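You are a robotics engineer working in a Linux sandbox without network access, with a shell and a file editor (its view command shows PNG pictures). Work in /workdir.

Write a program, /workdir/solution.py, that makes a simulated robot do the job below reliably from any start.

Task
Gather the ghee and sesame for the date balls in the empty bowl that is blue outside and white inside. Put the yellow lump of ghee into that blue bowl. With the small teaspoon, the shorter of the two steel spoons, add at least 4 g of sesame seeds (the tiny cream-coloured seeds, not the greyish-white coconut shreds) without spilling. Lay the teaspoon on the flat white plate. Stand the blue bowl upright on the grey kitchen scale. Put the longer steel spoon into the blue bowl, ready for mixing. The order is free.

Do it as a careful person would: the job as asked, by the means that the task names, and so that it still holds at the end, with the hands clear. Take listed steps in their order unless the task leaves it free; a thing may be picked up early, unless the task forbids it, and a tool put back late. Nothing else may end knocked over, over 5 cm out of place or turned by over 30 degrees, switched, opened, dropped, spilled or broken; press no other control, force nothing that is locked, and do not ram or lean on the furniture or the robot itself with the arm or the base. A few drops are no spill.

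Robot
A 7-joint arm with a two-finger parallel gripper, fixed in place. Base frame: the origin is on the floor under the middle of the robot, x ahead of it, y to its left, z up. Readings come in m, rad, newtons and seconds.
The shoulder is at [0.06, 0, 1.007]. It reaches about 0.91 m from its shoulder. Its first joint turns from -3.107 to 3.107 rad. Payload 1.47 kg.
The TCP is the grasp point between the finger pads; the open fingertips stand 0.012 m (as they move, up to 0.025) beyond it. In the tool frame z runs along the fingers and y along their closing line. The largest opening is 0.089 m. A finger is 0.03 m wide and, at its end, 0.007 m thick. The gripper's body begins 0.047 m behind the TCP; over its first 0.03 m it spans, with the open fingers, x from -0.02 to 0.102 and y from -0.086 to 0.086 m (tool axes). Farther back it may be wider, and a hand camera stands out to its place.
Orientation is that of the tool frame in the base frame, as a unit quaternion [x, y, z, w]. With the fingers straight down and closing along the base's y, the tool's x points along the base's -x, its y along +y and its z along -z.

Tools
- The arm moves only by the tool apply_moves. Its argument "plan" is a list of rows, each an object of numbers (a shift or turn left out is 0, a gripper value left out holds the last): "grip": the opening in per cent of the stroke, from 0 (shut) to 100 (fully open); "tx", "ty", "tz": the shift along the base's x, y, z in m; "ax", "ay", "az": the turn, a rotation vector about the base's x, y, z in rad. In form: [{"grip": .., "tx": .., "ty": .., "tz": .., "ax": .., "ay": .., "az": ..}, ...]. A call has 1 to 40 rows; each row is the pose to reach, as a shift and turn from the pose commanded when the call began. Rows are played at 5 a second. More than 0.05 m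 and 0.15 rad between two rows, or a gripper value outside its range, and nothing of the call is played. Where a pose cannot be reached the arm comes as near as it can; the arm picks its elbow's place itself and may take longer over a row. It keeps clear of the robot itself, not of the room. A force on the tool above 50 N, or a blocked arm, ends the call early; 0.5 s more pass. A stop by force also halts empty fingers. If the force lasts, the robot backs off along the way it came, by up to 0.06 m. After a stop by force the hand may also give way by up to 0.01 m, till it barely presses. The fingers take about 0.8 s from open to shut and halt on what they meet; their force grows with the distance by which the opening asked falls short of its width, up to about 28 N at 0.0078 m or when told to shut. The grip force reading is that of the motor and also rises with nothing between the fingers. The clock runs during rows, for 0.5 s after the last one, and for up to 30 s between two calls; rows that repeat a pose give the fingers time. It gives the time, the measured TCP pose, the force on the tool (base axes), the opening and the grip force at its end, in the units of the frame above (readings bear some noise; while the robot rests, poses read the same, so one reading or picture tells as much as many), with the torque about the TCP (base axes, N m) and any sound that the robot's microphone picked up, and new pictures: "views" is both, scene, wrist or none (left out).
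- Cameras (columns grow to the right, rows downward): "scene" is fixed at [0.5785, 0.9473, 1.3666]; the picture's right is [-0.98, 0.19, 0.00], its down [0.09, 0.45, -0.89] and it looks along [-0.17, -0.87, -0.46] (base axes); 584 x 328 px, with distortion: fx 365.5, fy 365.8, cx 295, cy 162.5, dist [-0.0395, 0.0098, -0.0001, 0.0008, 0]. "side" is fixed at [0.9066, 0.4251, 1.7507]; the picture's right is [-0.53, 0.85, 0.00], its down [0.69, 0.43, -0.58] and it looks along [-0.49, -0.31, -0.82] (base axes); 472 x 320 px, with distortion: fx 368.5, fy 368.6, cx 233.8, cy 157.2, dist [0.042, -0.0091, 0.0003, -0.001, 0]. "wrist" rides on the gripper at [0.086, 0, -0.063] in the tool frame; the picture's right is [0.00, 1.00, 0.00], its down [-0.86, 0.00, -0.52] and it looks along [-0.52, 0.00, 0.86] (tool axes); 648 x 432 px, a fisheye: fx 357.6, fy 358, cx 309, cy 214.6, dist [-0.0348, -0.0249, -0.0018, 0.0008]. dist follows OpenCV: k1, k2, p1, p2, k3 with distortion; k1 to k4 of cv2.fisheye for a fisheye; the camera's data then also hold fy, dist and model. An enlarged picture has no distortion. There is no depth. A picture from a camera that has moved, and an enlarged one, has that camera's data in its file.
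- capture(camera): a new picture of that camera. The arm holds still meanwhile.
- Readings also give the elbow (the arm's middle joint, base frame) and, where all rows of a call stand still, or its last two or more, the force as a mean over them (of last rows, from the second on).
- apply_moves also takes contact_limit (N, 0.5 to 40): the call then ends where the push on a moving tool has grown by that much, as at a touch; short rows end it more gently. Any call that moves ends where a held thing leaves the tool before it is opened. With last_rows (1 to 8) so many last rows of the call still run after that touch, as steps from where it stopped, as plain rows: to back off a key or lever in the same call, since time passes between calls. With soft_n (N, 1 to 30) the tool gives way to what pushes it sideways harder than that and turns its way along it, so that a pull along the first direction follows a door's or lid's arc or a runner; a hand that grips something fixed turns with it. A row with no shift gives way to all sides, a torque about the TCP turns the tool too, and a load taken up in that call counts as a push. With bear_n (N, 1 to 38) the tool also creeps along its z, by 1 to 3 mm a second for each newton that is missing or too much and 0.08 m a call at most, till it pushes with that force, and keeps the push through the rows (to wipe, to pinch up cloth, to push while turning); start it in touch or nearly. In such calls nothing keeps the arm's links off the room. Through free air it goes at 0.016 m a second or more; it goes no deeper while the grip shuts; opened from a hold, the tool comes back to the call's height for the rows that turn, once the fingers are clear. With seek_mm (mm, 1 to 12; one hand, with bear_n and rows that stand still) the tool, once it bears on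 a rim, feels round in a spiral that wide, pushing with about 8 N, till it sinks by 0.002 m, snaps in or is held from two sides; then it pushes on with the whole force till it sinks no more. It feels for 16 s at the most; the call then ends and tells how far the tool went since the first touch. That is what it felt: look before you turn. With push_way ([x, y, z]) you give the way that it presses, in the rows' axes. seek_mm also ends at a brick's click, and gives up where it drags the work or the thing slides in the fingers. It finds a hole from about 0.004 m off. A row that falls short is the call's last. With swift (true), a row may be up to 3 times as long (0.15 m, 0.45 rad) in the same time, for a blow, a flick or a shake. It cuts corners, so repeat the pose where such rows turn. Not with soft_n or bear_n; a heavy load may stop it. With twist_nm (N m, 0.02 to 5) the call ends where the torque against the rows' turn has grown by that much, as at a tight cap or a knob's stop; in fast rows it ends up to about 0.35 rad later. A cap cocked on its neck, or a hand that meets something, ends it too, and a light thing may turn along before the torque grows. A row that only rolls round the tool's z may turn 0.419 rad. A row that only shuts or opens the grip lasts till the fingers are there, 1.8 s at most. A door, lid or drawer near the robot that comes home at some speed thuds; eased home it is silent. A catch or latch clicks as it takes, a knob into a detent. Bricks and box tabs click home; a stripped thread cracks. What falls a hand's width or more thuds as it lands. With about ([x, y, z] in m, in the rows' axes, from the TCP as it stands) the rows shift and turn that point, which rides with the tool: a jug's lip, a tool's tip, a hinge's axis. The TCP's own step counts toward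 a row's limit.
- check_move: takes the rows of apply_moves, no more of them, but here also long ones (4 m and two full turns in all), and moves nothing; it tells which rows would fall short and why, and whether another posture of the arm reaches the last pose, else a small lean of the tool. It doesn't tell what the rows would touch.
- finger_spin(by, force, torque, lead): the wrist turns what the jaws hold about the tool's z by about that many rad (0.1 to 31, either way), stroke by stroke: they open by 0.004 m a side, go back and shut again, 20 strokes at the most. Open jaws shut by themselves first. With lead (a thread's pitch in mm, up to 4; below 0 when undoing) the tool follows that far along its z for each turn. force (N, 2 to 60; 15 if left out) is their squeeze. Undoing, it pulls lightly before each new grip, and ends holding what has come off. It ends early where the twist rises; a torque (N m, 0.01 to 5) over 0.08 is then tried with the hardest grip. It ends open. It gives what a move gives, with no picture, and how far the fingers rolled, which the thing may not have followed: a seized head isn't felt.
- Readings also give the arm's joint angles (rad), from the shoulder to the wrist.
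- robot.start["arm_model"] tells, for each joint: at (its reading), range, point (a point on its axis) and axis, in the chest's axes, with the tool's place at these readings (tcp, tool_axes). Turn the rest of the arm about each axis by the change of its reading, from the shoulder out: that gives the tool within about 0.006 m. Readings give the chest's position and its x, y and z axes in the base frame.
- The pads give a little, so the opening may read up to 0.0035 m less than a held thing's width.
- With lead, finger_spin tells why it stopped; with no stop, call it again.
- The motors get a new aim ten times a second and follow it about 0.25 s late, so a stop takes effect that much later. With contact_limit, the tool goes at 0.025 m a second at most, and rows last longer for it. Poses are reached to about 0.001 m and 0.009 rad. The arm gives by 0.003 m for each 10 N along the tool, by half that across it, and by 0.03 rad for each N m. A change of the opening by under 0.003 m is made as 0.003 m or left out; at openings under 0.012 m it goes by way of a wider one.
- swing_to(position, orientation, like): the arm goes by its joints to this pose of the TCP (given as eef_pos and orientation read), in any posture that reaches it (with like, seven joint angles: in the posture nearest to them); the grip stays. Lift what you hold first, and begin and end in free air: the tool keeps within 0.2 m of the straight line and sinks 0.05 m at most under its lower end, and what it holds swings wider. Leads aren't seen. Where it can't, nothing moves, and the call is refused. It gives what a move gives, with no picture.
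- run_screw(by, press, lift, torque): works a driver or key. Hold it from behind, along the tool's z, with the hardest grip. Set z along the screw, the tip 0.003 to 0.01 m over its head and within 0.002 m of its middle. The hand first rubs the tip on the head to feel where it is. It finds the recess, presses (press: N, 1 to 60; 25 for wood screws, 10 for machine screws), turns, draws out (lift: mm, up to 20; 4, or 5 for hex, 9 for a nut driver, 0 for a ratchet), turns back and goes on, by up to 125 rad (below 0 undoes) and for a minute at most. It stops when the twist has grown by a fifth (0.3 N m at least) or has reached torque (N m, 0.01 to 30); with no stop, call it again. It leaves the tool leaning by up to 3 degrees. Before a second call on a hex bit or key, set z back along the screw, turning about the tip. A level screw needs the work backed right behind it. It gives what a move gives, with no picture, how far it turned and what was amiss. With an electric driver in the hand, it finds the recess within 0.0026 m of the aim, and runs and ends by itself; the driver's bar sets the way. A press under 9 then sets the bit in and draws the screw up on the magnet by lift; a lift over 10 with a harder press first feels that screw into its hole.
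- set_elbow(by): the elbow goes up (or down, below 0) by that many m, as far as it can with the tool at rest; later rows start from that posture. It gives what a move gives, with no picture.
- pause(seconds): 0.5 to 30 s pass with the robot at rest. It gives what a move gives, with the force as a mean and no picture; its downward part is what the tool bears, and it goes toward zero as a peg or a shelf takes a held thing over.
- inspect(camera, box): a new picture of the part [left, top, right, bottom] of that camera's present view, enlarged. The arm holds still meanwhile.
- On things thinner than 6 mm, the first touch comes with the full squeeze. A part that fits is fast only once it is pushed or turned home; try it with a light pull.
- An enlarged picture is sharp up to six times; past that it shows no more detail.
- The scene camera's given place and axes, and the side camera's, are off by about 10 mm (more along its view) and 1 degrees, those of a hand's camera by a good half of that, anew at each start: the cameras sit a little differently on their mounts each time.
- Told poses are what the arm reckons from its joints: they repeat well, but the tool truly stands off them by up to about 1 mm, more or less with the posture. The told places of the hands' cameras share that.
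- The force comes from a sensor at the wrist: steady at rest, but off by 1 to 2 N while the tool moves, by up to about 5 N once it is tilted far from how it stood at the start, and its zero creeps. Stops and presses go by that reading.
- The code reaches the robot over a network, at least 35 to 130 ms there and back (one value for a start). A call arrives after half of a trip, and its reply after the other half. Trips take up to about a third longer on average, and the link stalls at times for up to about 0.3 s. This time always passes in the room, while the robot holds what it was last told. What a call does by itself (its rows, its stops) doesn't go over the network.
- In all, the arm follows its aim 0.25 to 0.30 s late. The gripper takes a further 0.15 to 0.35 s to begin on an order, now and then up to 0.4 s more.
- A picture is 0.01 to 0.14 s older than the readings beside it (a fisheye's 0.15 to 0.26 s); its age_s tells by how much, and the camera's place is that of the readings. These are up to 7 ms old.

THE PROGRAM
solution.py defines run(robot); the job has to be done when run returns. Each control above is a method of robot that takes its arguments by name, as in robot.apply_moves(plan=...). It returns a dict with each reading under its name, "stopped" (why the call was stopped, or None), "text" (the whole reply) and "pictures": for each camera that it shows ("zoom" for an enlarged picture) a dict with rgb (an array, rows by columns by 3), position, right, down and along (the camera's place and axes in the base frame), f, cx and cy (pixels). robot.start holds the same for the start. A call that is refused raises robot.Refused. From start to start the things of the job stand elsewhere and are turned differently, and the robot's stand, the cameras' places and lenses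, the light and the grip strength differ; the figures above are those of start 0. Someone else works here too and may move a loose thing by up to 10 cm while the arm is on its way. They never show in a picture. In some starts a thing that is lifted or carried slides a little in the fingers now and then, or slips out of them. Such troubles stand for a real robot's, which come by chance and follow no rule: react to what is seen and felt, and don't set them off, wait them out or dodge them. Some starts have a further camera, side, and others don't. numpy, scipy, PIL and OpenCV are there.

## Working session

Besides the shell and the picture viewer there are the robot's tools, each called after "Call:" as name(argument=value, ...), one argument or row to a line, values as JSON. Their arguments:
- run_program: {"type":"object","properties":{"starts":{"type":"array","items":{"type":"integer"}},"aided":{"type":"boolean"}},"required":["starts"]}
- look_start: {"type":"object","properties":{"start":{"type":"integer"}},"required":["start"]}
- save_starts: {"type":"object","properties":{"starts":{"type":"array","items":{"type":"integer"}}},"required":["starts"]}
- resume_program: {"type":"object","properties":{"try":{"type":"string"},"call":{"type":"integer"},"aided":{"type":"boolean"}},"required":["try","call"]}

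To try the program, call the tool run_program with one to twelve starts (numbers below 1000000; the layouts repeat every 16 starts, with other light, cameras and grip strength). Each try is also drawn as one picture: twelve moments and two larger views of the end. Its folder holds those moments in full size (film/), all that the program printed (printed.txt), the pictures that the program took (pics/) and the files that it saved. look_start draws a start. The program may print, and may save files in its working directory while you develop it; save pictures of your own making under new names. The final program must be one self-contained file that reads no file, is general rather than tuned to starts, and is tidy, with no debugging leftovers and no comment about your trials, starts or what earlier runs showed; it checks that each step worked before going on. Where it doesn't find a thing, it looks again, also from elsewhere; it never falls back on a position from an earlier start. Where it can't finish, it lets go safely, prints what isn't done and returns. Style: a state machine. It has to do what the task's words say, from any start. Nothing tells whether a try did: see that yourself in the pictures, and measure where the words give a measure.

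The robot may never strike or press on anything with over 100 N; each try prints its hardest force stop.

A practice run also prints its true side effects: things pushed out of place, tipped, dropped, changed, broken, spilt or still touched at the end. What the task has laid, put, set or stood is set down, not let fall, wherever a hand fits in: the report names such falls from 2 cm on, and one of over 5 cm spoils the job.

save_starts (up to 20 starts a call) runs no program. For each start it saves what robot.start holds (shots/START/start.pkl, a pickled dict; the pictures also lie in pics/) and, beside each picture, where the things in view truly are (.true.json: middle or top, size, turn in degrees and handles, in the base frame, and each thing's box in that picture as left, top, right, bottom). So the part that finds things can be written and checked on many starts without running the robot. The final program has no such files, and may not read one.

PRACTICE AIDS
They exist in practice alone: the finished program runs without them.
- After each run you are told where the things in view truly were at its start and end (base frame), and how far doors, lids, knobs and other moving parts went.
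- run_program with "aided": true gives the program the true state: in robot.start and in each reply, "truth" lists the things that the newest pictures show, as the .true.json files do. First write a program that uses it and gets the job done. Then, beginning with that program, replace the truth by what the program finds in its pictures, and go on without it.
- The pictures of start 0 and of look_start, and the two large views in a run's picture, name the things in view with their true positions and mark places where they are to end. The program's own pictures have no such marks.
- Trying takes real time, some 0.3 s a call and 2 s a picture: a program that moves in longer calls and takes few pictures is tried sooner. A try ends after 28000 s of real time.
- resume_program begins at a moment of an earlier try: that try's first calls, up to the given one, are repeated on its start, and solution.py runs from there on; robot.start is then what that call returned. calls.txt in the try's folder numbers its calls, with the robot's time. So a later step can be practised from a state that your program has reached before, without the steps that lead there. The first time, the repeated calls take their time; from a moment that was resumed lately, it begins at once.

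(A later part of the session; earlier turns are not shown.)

```bash
cd /workdir; wc -l dev/src/*; cat dev/src/00_head.py dev/src/10_geometry.py dev/src/20_arm.py
```

```text
   29 dev/src/00_head.py
  106 dev/src/10_geometry.py
  180 dev/src/20_arm.py
  137 dev/src/30_view.py
   98 dev/src/40_outline.py
  234 dev/src/50_things.py
  153 dev/src/60_kitchen.py
  185 dev/src/70_hand.py
  365 dev/src/80_job.py
 1487 total
"""Gather ghee and sesame in the blue bowl, stand it on the scale and add the mixing spoon.

The job is a state machine (class Job). Every state looks with the hand camera, acts, checks
the result and names the next state. Lengths are in metres and angles in radians; poses are
4 x 4 matrices in the robot's base frame.
"""
import itertools
import math
from collections import Counter, namedtuple

import cv2
import numpy as np
from scipy.fft import fft2, ifft2
from scipy.optimize import least_squares
from scipy.spatial.transform import Rotation

COUNTER = 0.900

# The hand, in the tool frame.
STROKE = 0.0889
FINGER_HALF_WIDTH = 0.015

UP = np.array([0.0, 0.0, 1.0])


class Trouble(Exception):
    """A step did not go as planned; the state machine decides what follows."""


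# ---------------------------------------------------------------- geometry

def wrap(angle):
    return (angle + math.pi) % (2 * math.pi) - math.pi


def heading(angle):
    return np.array([math.cos(angle), math.sin(angle), 0.0])


def bearing(vector):
    return math.atan2(vector[1], vector[0])


def apart(a, b):
    """Distance between two points as seen from above."""
    return math.hypot(a[0] - b[0], a[1] - b[1])


def at_height(point, z):
    return np.array([point[0], point[1], z])


def rotation(vector):
    return cv2.Rodrigues(np.asarray(vector, float))[0]


def rotation_vector(matrix):
    return Rotation.from_matrix(matrix).as_rotvec()


def attitude(yaw, pitch=0.0, roll=0.0):
    """Axes with x toward the yaw, dipped by the pitch and then rolled about x."""
    return rotation([0, 0, yaw]) @ rotation([0, pitch, 0]) @ rotation([roll, 0, 0])


def pose_of(position, axes):
    pose = np.eye(4)
    pose[:3, :3], pose[:3, 3] = axes, position
    return pose


def shifted(pose, shift):
    return pose_of(pose[:3, 3] + shift, pose[:3, :3])


def drawn_back(pose, distance):
    """The tool's pose moved back along its fingers."""
    return shifted(pose, -distance * pose[:3, 2])


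def inverse(pose):
    return np.linalg.inv(pose)


def transform(pose, points):
    return np.asarray(points) @ pose[:3, :3].T + pose[:3, 3]


def pose_error(a, b):
    """Distance and angle between two poses."""
    turn = rotation_vector(a[:3, :3] @ b[:3, :3].T)
    return np.linalg.norm(a[:3, 3] - b[:3, 3]), np.linalg.norm(turn)


FINGERS_DOWN = np.diag([1.0, -1.0, -1.0])


def hand_axes(facing, pitch=0.0, roll=0.0):
    """Tool axes with the camera's side toward `facing`.

    A positive pitch swings the fingertips toward that side, a positive roll to its left.
    """
    return attitude(facing, -pitch, roll) @ FINGERS_DOWN


def hand_angles(axes):
    """The facing, pitch and roll that give these tool axes."""
    facing, pitch, roll = Rotation.from_matrix(axes @ FINGERS_DOWN).as_euler("ZYX")
    return np.array([facing, -pitch, roll])


def finger_reach(gap):
    """How far the fingertips stand beyond the TCP; they swing on links of 55 mm."""
    return math.sqrt(0.055 ** 2 - (gap / 2 - 0.009) ** 2) - 0.030


def finger_points(gap, margin=0.0):
    """Corners of the blade and of the link of each finger, in the tool frame."""
    tip, half = finger_reach(gap) + margin, FINGER_HALF_WIDTH + margin
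    inner, outer = gap / 2 - margin, gap / 2 + margin
    blade = ((inner, tip), (outer + 0.007, tip), (outer + 0.014, tip - 0.016),
             (outer + 0.016, tip - 0.045), (inner, tip - 0.045))
    link = ((inner, tip - 0.040), (outer + 0.018, tip - 0.036), (0.036 + outer / 2, -0.030),
            (0.045 + outer / 2, -0.047), (inner, -0.047))
    return np.array([[(x, side * y, z) for x in (-half, 0, half) for y, z in profile]
                     for side in (-1, 1) for profile in (blade, link)])


def hand_points(gap):
    """Points on the fingers and on the underside of the hand, in the tool frame."""
    body = [(x, y, -0.047) for x in np.linspace(-0.02, 0.102, 5)
            for y in np.linspace(-1, 1, 5) * (0.075 if x < 0.03 else 0.04)]
    return np.vstack([*finger_points(gap), body])


# ---------------------------------------------------------------- the arm

class Kinematics:
    """Tells which poses the arm reaches with its elbow up and its joints off their ends."""

    FREE = [0, 1, 3, 4, 5, 6]
    LOW = np.array([-1.2, -1.5, 0.0, 0.70, -2.2, 0.20, -2.80])
    HIGH = np.array([1.7, 1.6, 0.0, 2.88, 2.2, 2.90, 2.80])

    def __init__(self, start):
        model = start["arm_model"]
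        chest = pose_of(start["chest position"], np.array(start["chest axes"]).T)
        self.zero = np.array(model["at"])
        self.points = transform(chest, model["point"])
        axes = np.array(model["axis"]) @ chest[:3, :3].T
        self.axes = axes / np.linalg.norm(axes, axis=1, keepdims=True)
        tool_axes = Rotation.from_matrix(np.array(model["tool_axes"]).T).as_matrix()
        self.tool = chest @ pose_of(model["tcp"], tool_axes)
        self.shoulder = self.points[0]

    def azimuth(self, point):
        return bearing(np.asarray(point) - self.shoulder)

    def forward(self, joints):
        """The tool's pose and its Jacobian."""
        link, points, axes = np.eye(4), [], []
        for point, axis, angle in zip(self.points, self.axes, joints - self.zero):
            points.append(transform(link, point))
            axes.append(link[:3, :3] @ axis)
            turn = rotation(axis * angle)
            link = link @ pose_of(point - turn @ point, turn)
        tool = link @ self.tool
        return tool, np.vstack([np.cross(axes, tool[:3, 3] - points).T, np.transpose(axes)])

    def solve(self, pose):
        """Joint angles for a pose, or None where it is out of comfortable reach."""
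        wrist = transform(pose, [0, 0, -0.25])
        if np.linalg.norm(wrist - self.shoulder) > 0.73:
            return None
        azimuth = self.azimuth(wrist)
        twist = wrap(azimuth - hand_angles(pose[:3, :3])[0])
        joints = np.array([azimuth, 0.2, 0.0, 1.6, 0.0, 1.2, twist])
        for _ in range(25):
            tool, jacobian = self.forward(joints)
            turn = cv2.Rodrigues(pose[:3, :3] @ tool[:3, :3].T)[0].ravel()
            error = np.r_[pose[:3, 3] - tool[:3, 3], turn]
            if np.abs(error).max() < 3e-4:
                joints[6] = wrap(joints[6])
                return joints if np.all((joints >= self.LOW) & (joints <= self.HIGH)) else None
            free = jacobian[:, self.FREE]
            step = free.T @ np.linalg.solve(free @ free.T + 1e-5 * np.eye(6), error)
            joints[self.FREE] += step * min(1.0, 0.5 / np.abs(step).max())
            joints[3] = max(joints[3], 0.5)
        return None

    def reaches(self, *poses):
        return all(self.solve(pose) is not None for pose in poses)

    def between(self, start, end, fraction):
        """A pose on the way, with the hand turning round the side on which the wrist can."""
        a, b = hand_angles(start[:3, :3]), hand_angles(end[:3, :3])
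        for angles, pose in ((a, start), (b, end)):
            azimuth = self.azimuth(pose[:3, 3])
            angles[0] = azimuth + wrap(angles[0] - azimuth)
        if abs(wrap(b[0] - a[0])) < 0.3:
            b[0] = a[0] + wrap(b[0] - a[0])
        position = start[:3, 3] + fraction * (end[:3, 3] - start[:3, 3])
        return pose_of(position, hand_axes(*(a + fraction * (b - a))))

    def passes(self, *poses):
        """Whether the arm can go through these poses one after the other."""
        return self.reaches(*poses) and all(
            self.reaches(self.between(a, b, fraction))
            for a, b in zip(poses, poses[1:]) if pose_error(a, b)[0] + pose_error(a, b)[1] > 0.25
            for fraction in (0.25, 0.5, 0.75))

    def raised(self, pose, z):
        """The pose lifted to at least this height and drawn in as far as the reach asks."""
        position = at_height(pose[:3, 3], max(z, pose[2, 3]))
        inward = -heading(self.azimuth(position))
        for distance in np.arange(0.0, 0.3, 0.015):
            candidate = pose_of(position + distance * inward, pose[:3, :3])
            if self.reaches(candidate):
                return candidate
        return pose_of(position, pose[:3, :3])


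class Arm:
    """Motions in absolute poses on top of the robot's relative rows."""

    ROW_TIME = 0.2
    SWING_HEIGHT = COUNTER + 0.19

    def __init__(self, robot):
        self.robot = robot
        self.reading = robot.start
        self.kin = Kinematics(robot.start)

    @property
    def pose(self):
        axes = Rotation.from_quat(self.reading["orientation"]).as_matrix()
        return pose_of(self.reading["eef_pos"], axes)

    @property
    def position(self):
        return np.array(self.reading["eef_pos"])

    @property
    def gap(self):
        return self.reading["finger_gap"]

    @property
    def squeeze(self):
        return self.reading["grip_force"]

    def play(self, poses, gap=None, **options):
        """Play one row for each pose. Returns why the motion was stopped, or None."""
        for first in range(0, len(poses), 40):
            origin, rows = self.pose, []
            for pose in poses[first:first + 40]:
                values = np.r_[pose[:3, 3] - origin[:3, 3],
                               rotation_vector(pose[:3, :3] @ origin[:3, :3].T)]
                rows.append(dict(zip(("tx", "ty", "tz", "ax", "ay", "az"), map(float, values))))
                if gap is not None:
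                    rows[-1]["grip"] = float(np.clip(100 * gap / STROKE, 0, 100))
            self.reading = self.robot.apply_moves(plan=rows, **options)
            if self.reading["stopped"]:
                return self.reading["stopped"]
        return None

    def rows(self, waypoints, speed, turn_speed):
        """Poses for the rows of one smooth motion from here through the waypoints."""
        samples = [self.pose]
        for end in waypoints:
            start = samples[-1]
            samples += [self.kin.between(start, end, f) for f in np.linspace(0, 1, 9)[1:]]
        steps = np.array([pose_error(a, b) for a, b in zip(samples, samples[1:])])
        clock = np.r_[0, np.cumsum(np.max(steps / [speed, turn_speed], axis=1) + 1e-6)]
        count = math.ceil(clock[-1] / self.ROW_TIME) + 2
        pace = np.minimum(np.minimum(np.arange(1, count + 1), np.arange(count, 0, -1)), 3)
        index = np.interp(np.cumsum(pace) / pace.sum() * clock[-1], clock, np.arange(len(clock)))
        whole = np.minimum(index.astype(int), len(samples) - 2)
        return [self.kin.between(samples[k], samples[k + 1], i - k) for k, i in zip(whole, index)]

    def move(self, *waypoints, speed=0.2, turn_speed=0.65, gap=None):
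        """Go through free air; a stop or a miss of the last pose is trouble."""
        rows = self.rows(waypoints, speed, turn_speed)
        stopped = self.play(rows + rows[-1:], gap)
        if stopped:
            raise Trouble(stopped)
        distance, angle = pose_error(self.pose, waypoints[-1])
        if distance > 0.008 or angle > 0.05:
            raise Trouble("the arm fell short of its aim")

    def feel(self, *waypoints, force=3.0, speed=0.025):
        """Go slowly and stop at a touch. Returns whether something was touched."""
        stopped = self.play(self.rows(waypoints, speed, 0.25), contact_limit=force)
        if stopped and "left the tool" in stopped:
            raise Trouble(stopped)
        return bool(stopped)

    def grip(self, gap):
        self.play([self.pose] * 2, gap)

    def travel(self, pose, gap=None):
        """Bring the empty hand to a pose by way of the free air above the things."""
        if self.position[2] < self.SWING_HEIGHT - 0.01:
            self.play(self.rows([self.kin.raised(self.pose, self.SWING_HEIGHT)], 0.2, 0.65))
        above = self.kin.raised(pose, self.SWING_HEIGHT)
        joints = self.kin.solve(above)
        if joints is None:
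            raise Trouble("the place is out of reach")
        self.reading = self.robot.swing_to(
            position=above[:3, 3].tolist(), like=joints.tolist(),
            orientation=Rotation.from_matrix(above[:3, :3]).as_quat().tolist())
        if self.reading["stopped"]:
            raise Trouble(self.reading["stopped"])
        self.move(pose, gap=gap)
```

```bash
cd /workdir; cat dev/src/70_hand.py
```

```text
# ---------------------------------------------------------------- taking and carrying

class Hand:
    """Takes, carries and sets down one thing at a time."""

    def __init__(self, arm, eye, kitchen):
        self.arm, self.kin, self.eye, self.kitchen = arm, arm.kin, eye, kitchen
        self.load = None
        self.seat = None
        self.origin = None
        self.seeds, self.bare_warmth = 0.0, 0.0

    def holding_at(self, pose):
        """The tool's pose that brings the load to this pose."""
        return pose @ inverse(self.seat)

    def facing(self, facing, place):
        """The tool's pose that brings the load to a place, turned only about the vertical."""
        axes = attitude(facing - hand_angles(self.arm.pose[:3, :3])[0]) @ self.load_pose[:3, :3]
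        return self.holding_at(pose_of(place, axes))

    @property
    def load_pose(self):
        return self.arm.pose @ self.seat

    def choose(self, options, gap, spare=()):
        """From (cost, poses) options the cheapest that the arm can follow; tight ones cost more."""
        points = hand_points(gap)

        def cost(option):
            swept = np.vstack([transform(pose, points) for pose in option[1]])
            room = self.kitchen.clearance(swept, spare)
            turn = pose_error(self.arm.pose, option[1][0])[1]
            return option[0] + 200 * max(0.006 - room, 0) + 0.1 * min(turn, 0.5)

        for _, poses in sorted(options, key=cost):
            if self.kin.passes(*poses):
                return poses
        raise Trouble("the place is out of reach")

    def approach(self, thing, plan):
        """Hover over a thing and look, till it stays where it was seen. Returns the grasp."""
        if thing.pose is None:
            self.kitchen.seek(thing)
        for _ in range(4):
            self.arm.travel(plan()[0], STROKE)
            if not self.kitchen.spot(thing, self.eye.look()):
                self.kitchen.seek(thing)
                continue
            hover, grasp = plan()
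            distance, angle = pose_error(self.arm.pose, hover)
            if distance < 0.035 and angle < 0.35:
                return grasp
        raise Trouble(f"the {thing.name} was not where it had been seen")

    def reach_in(self, grasp, gap, slack=0.004):
        """Go down to a grasp; a touch may come only within the slack of its end."""
        self.arm.move(drawn_back(grasp, 0.045), gap=gap)
        if self.arm.feel(grasp, force=3.5):
            if pose_error(self.arm.pose, grasp)[0] > slack:
                raise Trouble("the fingers met something on their way down")
            self.arm.move(shifted(self.arm.pose, 0.001 * UP))

    def take(self, thing):
        """Count the thing between the fingers as the load, and lift it a little."""
        self.load, self.origin = thing, self.arm.pose
        self.seat = inverse(self.arm.pose) @ thing.pose
        self.arm.move(self.kin.raised(self.arm.pose, self.arm.position[2] + 0.028), speed=0.06)

    def look_past_load(self):
        """A view with the load blanked out, after a check of how an empty spoon sits."""
        view = self.eye.look()
        if isinstance(self.load, Spoon) and not self.seeds:
            self.track_spoon(view)
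            self.bare_warmth = np.median(self.load.warmth(view, self.load_pose))
        self.load.hide_in(view, self.load_pose)
        return view

    def route(self, end, spare):
        """Waypoints to a pose that keep the load low, clear of the dishes and not over them."""
        start = self.arm.pose
        body = transform(self.seat, self.load.body)
        points = np.vstack([body, hand_points(self.arm.gap)])
        aside = heading(bearing(end[:3, 3] - start[:3, 3]) + math.pi / 2)
        options = []
        for lift in (0.028, 0.06, 0.085, 0.11):
            first, last = (self.kin.raised(
                pose, pose[2, 3] + COUNTER + lift - transform(pose, body)[:, 2].min())
                for pose in (start, end))
            for swerve, share in itertools.product(np.linspace(-0.12, 0.12, 9), (0.3, 0.5, 0.7)):
                middle = shifted(self.kin.between(first, last, share), swerve * aside)
                way = np.array([self.kin.between(a, b, fraction) for fraction in np.linspace(0, 1, 7)
                                for a, b in ((first, middle), (middle, last))])
                swept = points @ np.swapaxes(way[:, :3, :3], 1, 2) + way[:, None, :3, 3]
                tight = max(0.012 - self.kitchen.clearance(swept, [self.load]), 0)
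                over = self.kitchen.trespass((way @ self.seat)[:, :3, 3], [self.load, *spare])
                cost = 30 * tight + lift + 2 * over + 0.1 * abs(swerve)
                options.append((cost, [first, middle, last, end]))
        for _, waypoints in sorted(options, key=lambda option: option[0]):
            if self.kin.passes(*waypoints):
                return waypoints
        raise Trouble(f"there is no way for the {self.load.name}")

    def carry(self, end, spare=(), speed=0.12):
        if pose_error(self.arm.pose, end)[0] < 0.02:
            self.arm.move(end, speed=speed)
        else:
            self.arm.move(*self.route(end, spare), speed=speed, turn_speed=0.5)

    def bring(self, target, plan):
        """Carry the load to the first of the planned poses and look at the target from there,
        till both stay as they were seen. Returns the poses, set right by the last look."""
        for _ in range(4):
            place, seat = target.position, self.seat
            poses = plan()
            self.carry(poses[0], [target])
            self.check_target(target)
            if apart(target.position, place) < 0.01 and pose_error(self.seat, seat)[1] < 0.1:
                return [shifted(self.holding_at(pose @ seat), target.position - place)
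                        for pose in poses]
        raise Trouble(f"the {target.name} was not where it had been seen")

    def check_target(self, target):
        """Find the target past the load; from higher up and nearer the robot if need be."""
        for _ in range(4):
            view = self.look_past_load()
            if self.kitchen.spot(target, view):
                return view
            inward = -0.03 * heading(self.kin.azimuth(self.arm.position))
            higher = self.kin.raised(shifted(self.arm.pose, inward), self.arm.position[2] + 0.045)
            self.arm.move(higher, speed=0.06)
        target.pose = None
        raise Trouble(f"the {target.name} is not where it was")

    def set_down(self, pose, force, overshoot=0.008):
        """Lower the load till it rests; trouble if that is well above the planned pose."""
        if self.arm.position[2] > pose[2, 3] + 0.025:
            self.arm.move(shifted(pose, 0.02 * UP), speed=0.06)
        self.arm.feel(shifted(pose, -overshoot * UP), force=force, speed=0.015)
        if self.arm.position[2] > pose[2, 3] + 0.015:
            raise Trouble(f"the {self.load.name} met something before it was down")

    def let_go(self, opening=0.016):
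        """Open the fingers a little and draw them back."""
        self.load.pose, self.load = self.load_pose, None
        self.arm.grip(self.arm.gap + opening)
        self.arm.move(drawn_back(self.arm.pose, 0.06), speed=0.08)

    def track_spoon(self, view):
        """Find how the spoon now sits in the fingers. Returns whether it shows there."""
        spoon, outline, slides = self.load, self.load.held_outline, []
        for along, down, pitch in itertools.product(
                np.arange(-0.021, 0.022, 0.003), (0, 0.004, 0.008), np.arange(-0.7, 0.71, 0.05)):
            axes = attitude(0, pitch)
            slides.append(pose_of(spoon.grip + axes @ ([along, 0, -down] - spoon.grip), axes))
        slides = self.load_pose @ np.array(slides)
        stay, slid = (outline.fit([view], guess, steps, spoon.grip) for guess, steps in (
            (self.load_pose, (0.0005, 0.0003, 0, 0, 0.01, 0.01)),
            (slides[outline.score([view], slides, 2.0).argmax()], (0.002, 0, 0.001, 0, 0.04, 0.03))))
        best = slid if slid.score > stay.score + 0.1 else stay
        if best.score > 0.33:
            self.seat = inverse(self.arm.pose) @ best.pose
        return best.score > 0.33

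    def holds_load(self):
        return self.load is not None and self.arm.gap > 0.0012 and self.arm.squeeze > 0.8

    def put_back(self):
        """Set the load down where it was taken."""
        self.carry(self.kin.raised(self.origin, self.origin[2, 3] + 0.03))
        self.arm.move(shifted(self.origin, 0.015 * UP), speed=0.06)
        self.put_down_here()

    def put_down_here(self):
        depth = transform(self.load_pose, self.load.body)[:, 2].min() - COUNTER + 0.005
        self.arm.feel(shifted(self.arm.pose, -depth * UP), force=3.0)
        self.let_go()

    def come_free(self):
        """Take the empty hand up and away."""
        self.load, self.seeds = None, 0.0
        self.arm.grip(max(self.arm.gap + 0.012, 0.02))
        self.arm.move(drawn_back(self.arm.pose, 0.06), speed=0.08)
```

```bash
cd /workdir; cat dev/src/80_job.py
```

```text
# ---------------------------------------------------------------- the job

class Job:
    """The state machine. A state is a method that does one step and returns the next state."""

    TRIES = 6
    SEEDS_WANTED = 6.0
    HEAPED_SPOONFUL = 4.0
    PINCH_GAP = 0.022

    # Places of the teaspoon's tip: along its heading from the bowl's middle, height over the
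    # seeds or over the blue bowl's foot, and the dip of the spoon in degrees.
    OVER_SEEDS = (0.024, 0.032, -4)
    DIP = ((-0.018, 0.022, 40), (-0.018, 0.006, 40))
    DIG = ((0.002, -0.014, 38), (0.018, -0.018, 30), (0.028, -0.010, 22), (0.028, 0.002, 13),
           (0.026, 0.017, 3), OVER_SEEDS)
    POUR = ((0.015, 0.095, -4), (0.020, 0.055, 35), (0.000, 0.062, 65))

    def __init__(self, robot):
        self.robot = robot
        self.arm = Arm(robot)
        self.kin = self.arm.kin
        self.eye = Eye(self.arm)
        self.kitchen = Kitchen(self.eye)
        self.hand = Hand(self.arm, self.eye, self.kitchen)
        self.goals = {
            "the ghee in the blue bowl": self.take_ghee,
            "the sesame in the blue bowl": self.take_teaspoon,
            "the teaspoon on the plate": self.take_teaspoon,
            "the blue bowl on the scale": self.take_bowl,
            "the long spoon in the blue bowl": self.take_long_spoon}
        self.goal, self.done, self.tries, self.troubles = None, set(), Counter(), []
        self.seeds_poured, self.scoops = 0.0, 0

    def run(self):
        state = self.survey
        while state:
            try:
                state = state()
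            except (Trouble, self.robot.Refused) as trouble:
                print(f"Trouble in {state.__name__}: {trouble}")
                self.troubles.append(state)
                if state == self.give_up:
                    break
                state = self.give_up if self.troubles[-3:] == [self.recover] * 3 else self.recover
        missing = [goal for goal in self.goals if goal not in self.done]
        print("Not done: " + "; ".join(missing) if missing else "The job is done.")

    # -------- choosing and recovering

    def survey(self):
        self.kitchen.survey()
        return self.choose

    def choose(self):
        for goal, state in self.goals.items():
            if goal not in self.done and self.tries[goal] < self.TRIES:
                self.goal = goal
                self.tries[goal] += 1
                return state
        return self.withdraw

    def achieve(self):
        self.done.add(self.goal)
        return self.choose

    def recover(self):
        """With the load still in hand try the step again, else put it back and start afresh."""
        hand, failed = self.hand, self.troubles[-1]
        if not hand.holds_load():
            lost, below = hand.load, hand.load and at_height(hand.load_pose[:3, 3], COUNTER)
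            hand.come_free()
            if lost:
                lost.pose = None
                self.kitchen.seek(lost, below)
            return self.choose
        self.arm.move(self.kin.raised(self.arm.pose, self.arm.position[2] + 0.03), speed=0.06)
        carrying = (self.put_ghee, self.scoop, self.pour, self.lay_teaspoon, self.put_bowl,
                    self.put_long_spoon)
        if failed in carrying and self.troubles.count(failed) % 3 and self.kitchen.knows_places():
            return failed
        hand.put_back()
        return self.choose

    def give_up(self):
        if self.hand.holds_load():
            self.hand.put_down_here()
        return self.withdraw()

    def withdraw(self):
        self.arm.travel(self.kin.raised(self.arm.pose, COUNTER + 0.3))

    def known(self, *things):
        for thing in things:
            if thing.pose is None:
                self.kitchen.seek(thing)

    # -------- the ghee

    def take_ghee(self):
        ghee, hand = self.kitchen.ghee, self.hand
        self.known(self.kitchen.bowl, ghee)
        if self.kitchen.holds(self.kitchen.bowl, ghee, 0.045):
            return self.achieve

        def plan():
            options = []
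            for twist, pitch in itertools.product(np.linspace(-1.5, 1.5, 7), (0, 0.25)):
                axes = hand_axes(self.kin.azimuth(ghee.position) + twist, pitch)
                grasp = drawn_back(pose_of(ghee.position + 0.012 * UP, axes), 0.016)
                options.append((0.2 * abs(twist) + 2 * pitch, [drawn_back(grasp, 0.09), grasp]))
            return hand.choose(options, STROKE, [self.kitchen.plate])

        hand.reach_in(hand.approach(ghee, plan), 0.08)
        for gap in np.arange(0.0666, 0.025, -0.0032):
            self.arm.grip(gap)
            if self.arm.squeeze > 2.7:
                break
        else:
            raise Trouble("the fingers found no ghee")
        hand.take(ghee)
        if not hand.holds_load():
            raise Trouble("the ghee did not come up")
        return self.put_ghee

    def put_ghee(self):
        bowl, ghee, hand = self.kitchen.bowl, self.kitchen.ghee, self.hand

        def plan():
            options = []
            for twist in np.linspace(-1.5, 1.5, 7):
                facing = self.kin.azimuth(bowl.position) + twist
                place = bowl.position + 0.016 * heading(facing) + (bowl.floor + 0.003) * UP
                down = hand.facing(facing, place)
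                options.append((abs(twist), [shifted(down, (bowl.height + 0.004) * UP), down]))
            return hand.choose(options, self.arm.gap, [bowl])

        hand.set_down(hand.bring(bowl, plan)[-1], force=2.0)
        hand.let_go()
        self.arm.move(drawn_back(self.arm.pose, 0.05), gap=STROKE)
        if not self.kitchen.spot(ghee, self.eye.look(), 0.06) or apart(ghee.position, bowl.position) > 0.04:
            raise Trouble("the ghee is not in the bowl")
        return self.achieve

    # -------- the spoons

    def spoon_grasps(self, spoon):
        """Pinches of a spoon's handle: whether the camera is on the side of its head, the hand's
        pitch, how far the fingers are from square to the handle, and the poses."""
        point = transform(spoon.pose, spoon.grip)
        floor = self.kitchen.support(spoon, point)
        fingers = np.vstack(finger_points(self.PINCH_GAP))
        for head_side, pitch, skew in itertools.product(
                (True, False), (0, 0.15, -0.15, 0.3, -0.3, 0.42, -0.42), (0, 0.12, -0.12, 0.25, -0.25)):
            axes = spoon.pose[:3, :3] @ attitude(0, 0, skew) @ hand_axes(math.pi * (not head_side), pitch)
            grasp = drawn_back(pose_of(point, axes), finger_reach(self.PINCH_GAP) - 0.010)
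            sunk = floor - 0.002 - transform(grasp, fingers)[:, 2].min()
            grasp = drawn_back(grasp, max(sunk, 0))
            yield head_side, pitch, abs(skew), [drawn_back(grasp, 0.07), grasp]

    def take_spoon(self, spoon, plan):
        self.hand.reach_in(self.hand.approach(spoon, plan), self.PINCH_GAP, slack=0.007)
        self.arm.grip(0)
        if not 0.004 < self.arm.gap < 0.016:
            raise Trouble(f"the fingers missed the {spoon.name}")
        self.hand.take(spoon)
        if not self.hand.track_spoon(self.eye.look()):
            raise Trouble(f"the {spoon.name} does not show between the fingers")

    def take_teaspoon(self):
        spoon = self.kitchen.teaspoon
        self.known(self.kitchen.sesame, self.kitchen.bowl, self.kitchen.plate)

        def plan():
            options = [(abs(pitch - 0.15) + 4 * skew + 0.6 * (not head_side or pitch < 0.1), poses)
                       for head_side, pitch, skew, poses in self.spoon_grasps(spoon)]
            return self.hand.choose(options, self.PINCH_GAP, [self.kitchen.plate])

        self.take_spoon(spoon, plan)
        return self.scoop if self.needs_seeds() and self.held_for_scooping() else self.lay_teaspoon

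    def needs_seeds(self):
        return self.goal == "the sesame in the blue bowl"

    def held_for_scooping(self):
        """Whether the spoon's hollow faces the camera and the hand stands as scooping needs."""
        facing, pitch, roll = hand_angles(self.hand.seat[:3, :3].T)
        return abs(facing) < 0.3 and 0.05 < pitch < 0.6 and abs(roll) < 0.3

    def spoon_path(self, centre, yaw, roll, places):
        """The tool's poses that take the tip of the held spoon through these places."""
        poses = []
        for along, height, dip in places:
            axes = attitude(yaw, 0, roll) @ attitude(0, math.radians(dip))
            tip = centre + along * heading(yaw) + height * UP
            poses.append(self.hand.holding_at(pose_of(tip - axes @ self.hand.load.tip, axes)))
        return poses

    def scooping_path(self):
        """Scoops run across the line from the robot, each in a lane of its own."""
        sesame, options = self.kitchen.sesame, []
        lane = (0.0, -0.011, 0.011)[self.scoops % 3]
        for side, twist, lean in itertools.product((-1, 1), (1.5, 1.3, 1.7, 1.1), (0, 0.08, 0.16, 0.24)):
            yaw = self.kin.azimuth(sesame.position) + side * twist
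            centre = sesame.position + lane * heading(yaw + math.pi / 2) + sesame.SEED_LEVEL * UP
            path = self.spoon_path(centre, yaw, -side * lean, (self.OVER_SEEDS, *self.DIP, *self.DIG))
            turn = abs(wrap(yaw - bearing(self.hand.load_pose[:3, 0])))
            options.append((0.15 * turn + 0.4 * abs(twist - 1.5) + 3 * lean, path))
        return self.hand.choose(options, self.arm.gap, [sesame])

    def scoop(self):
        path = self.hand.bring(self.kitchen.sesame, self.scooping_path)
        if not self.held_for_scooping():
            return self.lay_teaspoon
        self.scoops += 1
        self.arm.move(*path[:3], speed=0.07, turn_speed=0.5)
        if self.arm.feel(*path[3:], force=9.0, speed=0.02):
            raise Trouble("the teaspoon met something hard")
        self.hand.seeds = self.weigh_spoonful(self.eye.look())
        if not self.hand.seeds:
            raise Trouble("the teaspoon came up empty")
        return self.pour

    def weigh_spoonful(self, view):
        """A low estimate of the grams on the teaspoon, from how much of it the seeds cover."""
        hand = self.hand
        share = np.mean(hand.load.warmth(view, hand.load_pose) > hand.bare_warmth + 0.09)
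        return self.HEAPED_SPOONFUL * share ** 2 if share > 0.35 else 0.0

    def pour(self):
        bowl, hand = self.kitchen.bowl, self.hand
        yaw, roll = bearing(hand.load_pose[:3, 0]), math.asin(hand.load_pose[2, 1])

        def plan():
            centre = bowl.position - 0.012 * heading(bearing(self.kitchen.ghee_offset()))
            return hand.choose([(abs(turn), self.spoon_path(centre, yaw + turn, roll, self.POUR))
                                for turn in np.linspace(-0.9, 0.9, 7)], self.arm.gap, [bowl])

        self.arm.move(self.kin.raised(self.arm.pose, plan()[0][2, 3]), plan()[0], speed=0.06, turn_speed=0.25)
        brought = min(hand.seeds, self.weigh_spoonful(hand.check_target(bowl)))
        path = plan()
        self.arm.move(*path, speed=0.04, turn_speed=0.4)
        self.arm.move(*path[1::-1], speed=0.1)
        hand.seeds = self.weigh_spoonful(self.eye.look())
        self.seeds_poured += max(brought - hand.seeds, 0)
        if hand.seeds:
            raise Trouble("seeds stayed on the teaspoon")
        if self.seeds_poured < self.SEEDS_WANTED:
            return self.scoop
        self.done.add(self.goal)
        self.goal = "the teaspoon on the plate"
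        return self.lay_teaspoon

    def lay_teaspoon(self):
        """Lay it across the line from the robot: from there it can be taken for scooping, too."""
        plate, spoon, hand = self.kitchen.plate, self.kitchen.teaspoon, self.hand

        def plan():
            options = []
            for twist, roll in itertools.product(np.linspace(-2.4, 2.4, 13), (0, 0.3, -0.3, 0.8, -0.8)):
                axes = attitude(self.kin.azimuth(plate.position) + twist, 0, roll)
                down = hand.holding_at(pose_of(plate.position + (plate.floor + 0.001) * UP, axes))
                lean = math.acos(-down[2, 2])
                turn = pose_error(down, self.arm.pose)[1]
                options.append((abs(abs(twist) - 1.6) + 0.1 * turn + 2 * abs(roll) + 10 * max(lean - 0.55, 0),
                                [shifted(down, 0.04 * UP), down]))
            return hand.choose(options, self.arm.gap, [plate])

        hand.set_down(hand.bring(plate, plan)[-1], force=2.5)
        hand.let_go()
        self.arm.grip(STROKE)
        if not self.kitchen.spot(spoon, self.eye.look(), 0.06) or apart(spoon.position, plate.position) > 0.035:
            raise Trouble("the teaspoon is not on the plate")
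        return self.choose if self.needs_seeds() else self.achieve

    # -------- the bowl

    def take_bowl(self):
        bowl, hand = self.kitchen.bowl, self.hand
        self.known(self.kitchen.scale)

        def plan():
            options = []
            for swing, side in itertools.product(np.linspace(-2, 2, 11), (1, -1)):
                spoke = self.kin.azimuth(bowl.position) + math.pi + swing
                rim = bowl.position + (bowl.radius - 0.0015) * heading(spoke) + bowl.height * UP
                grasp = drawn_back(pose_of(rim, hand_axes(spoke + side * math.pi / 2, 0, 0.31 * side)), -0.004)
                options.append((abs(swing) + 0.1 * side, [drawn_back(grasp, 0.085), grasp]))
            return hand.choose(options, 0.03, [bowl])

        hand.reach_in(hand.approach(bowl, plan), 0.03)
        unloaded = self.arm.reading["ft_force"][2]
        self.arm.grip(0)
        if not 0.003 < self.arm.gap < 0.022:
            raise Trouble("the fingers missed the bowl's rim")
        hand.take(bowl)
        if self.arm.reading["ft_force"][2] > unloaded - 1.2:
            raise Trouble("the bowl did not come up")
        return self.put_bowl

    def put_bowl(self):
        bowl, scale, hand = self.kitchen.bowl, self.kitchen.scale, self.hand

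        def plan():
            pan, options = transform(scale.pose, scale.PAN), []
            spoke = bearing(self.arm.position - hand.load_pose[:3, 3])
            for swing in np.linspace(-1, 1, 9):
                turn = self.kin.azimuth(pan) + math.pi + swing - spoke
                down = hand.holding_at(pose_of(pan, attitude(bearing(hand.load_pose[:3, 0]) + turn)))
                options.append((abs(swing), [shifted(down, 0.025 * UP), down]))
            return hand.choose(options, self.arm.gap, [bowl, scale])

        hand.set_down(hand.bring(scale, plan)[-1], force=3.0)
        hand.let_go()
        self.kitchen.seek(bowl)
        self.kitchen.ghee.pose = bowl.pose
        self.kitchen.spot(self.kitchen.ghee, self.eye.look(), 0.05)
        if apart(bowl.position, transform(scale.pose, scale.PAN)) > 0.03:
            raise Trouble("the bowl is not on the middle of the scale")
        return self.achieve

    # -------- the long spoon

    def mixing_places(self, seat):
        """Ways to lean the long spoon in the bowl, its tip low on one side, its handle over the rim."""
        bowl, spoon, options = self.kitchen.bowl, self.kitchen.long_spoon, []
        for swing, roll in itertools.product(np.linspace(-2.0, 2.0, 11), (0, 0.25, -0.25)):
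            yaw = self.kin.azimuth(bowl.position) + math.pi + swing
            axes = attitude(yaw, 0.48, roll)
            tip = bowl.position + 0.04 * heading(yaw) + 0.018 * UP
            down = pose_of(tip - axes @ spoon.tip, axes) @ inverse(seat)
            body = transform(down, hand_points(self.PINCH_GAP)[-25:])
            if body[:, 2].min() > bowl.position[2] + bowl.height + 0.012:
                on_ghee = self.kitchen.ghee_offset() @ heading(yaw)
                cost = 0.2 * abs(swing) + 2 * abs(roll) + 30 * on_ghee
                options.append((cost, [shifted(down, 0.064 * UP), down]))
        return options

    def take_long_spoon(self):
        spoon = self.kitchen.long_spoon
        self.known(self.kitchen.bowl)

        def plan():
            options = []
            grasps = sorted(self.spoon_grasps(spoon), key=lambda g: abs(g[1]) + 4 * g[2] + 0.3 * g[0])
            for *_, poses in grasps:
                if len(options) < 4 and self.kin.passes(*poses) and any(
                        self.kin.reaches(*place) for _, place in self.mixing_places(inverse(poses[-1]) @ spoon.pose)):
                    options.append((0.1 * len(options), poses))
            return self.hand.choose(options, self.PINCH_GAP)

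        self.take_spoon(spoon, plan)
        return self.put_long_spoon

    def put_long_spoon(self):
        bowl, spoon, hand = self.kitchen.bowl, self.kitchen.long_spoon, self.hand
        down = hand.bring(bowl, lambda: hand.choose(self.mixing_places(hand.seat), self.arm.gap, [bowl]))[-1]
        hand.set_down(down, force=2.0, overshoot=0.004)
        hand.let_go(0.012)
        self.eye.look_from_above(bowl.position, 0.3)
        return self.achieve


def run(robot):
    Job(robot).run()
```

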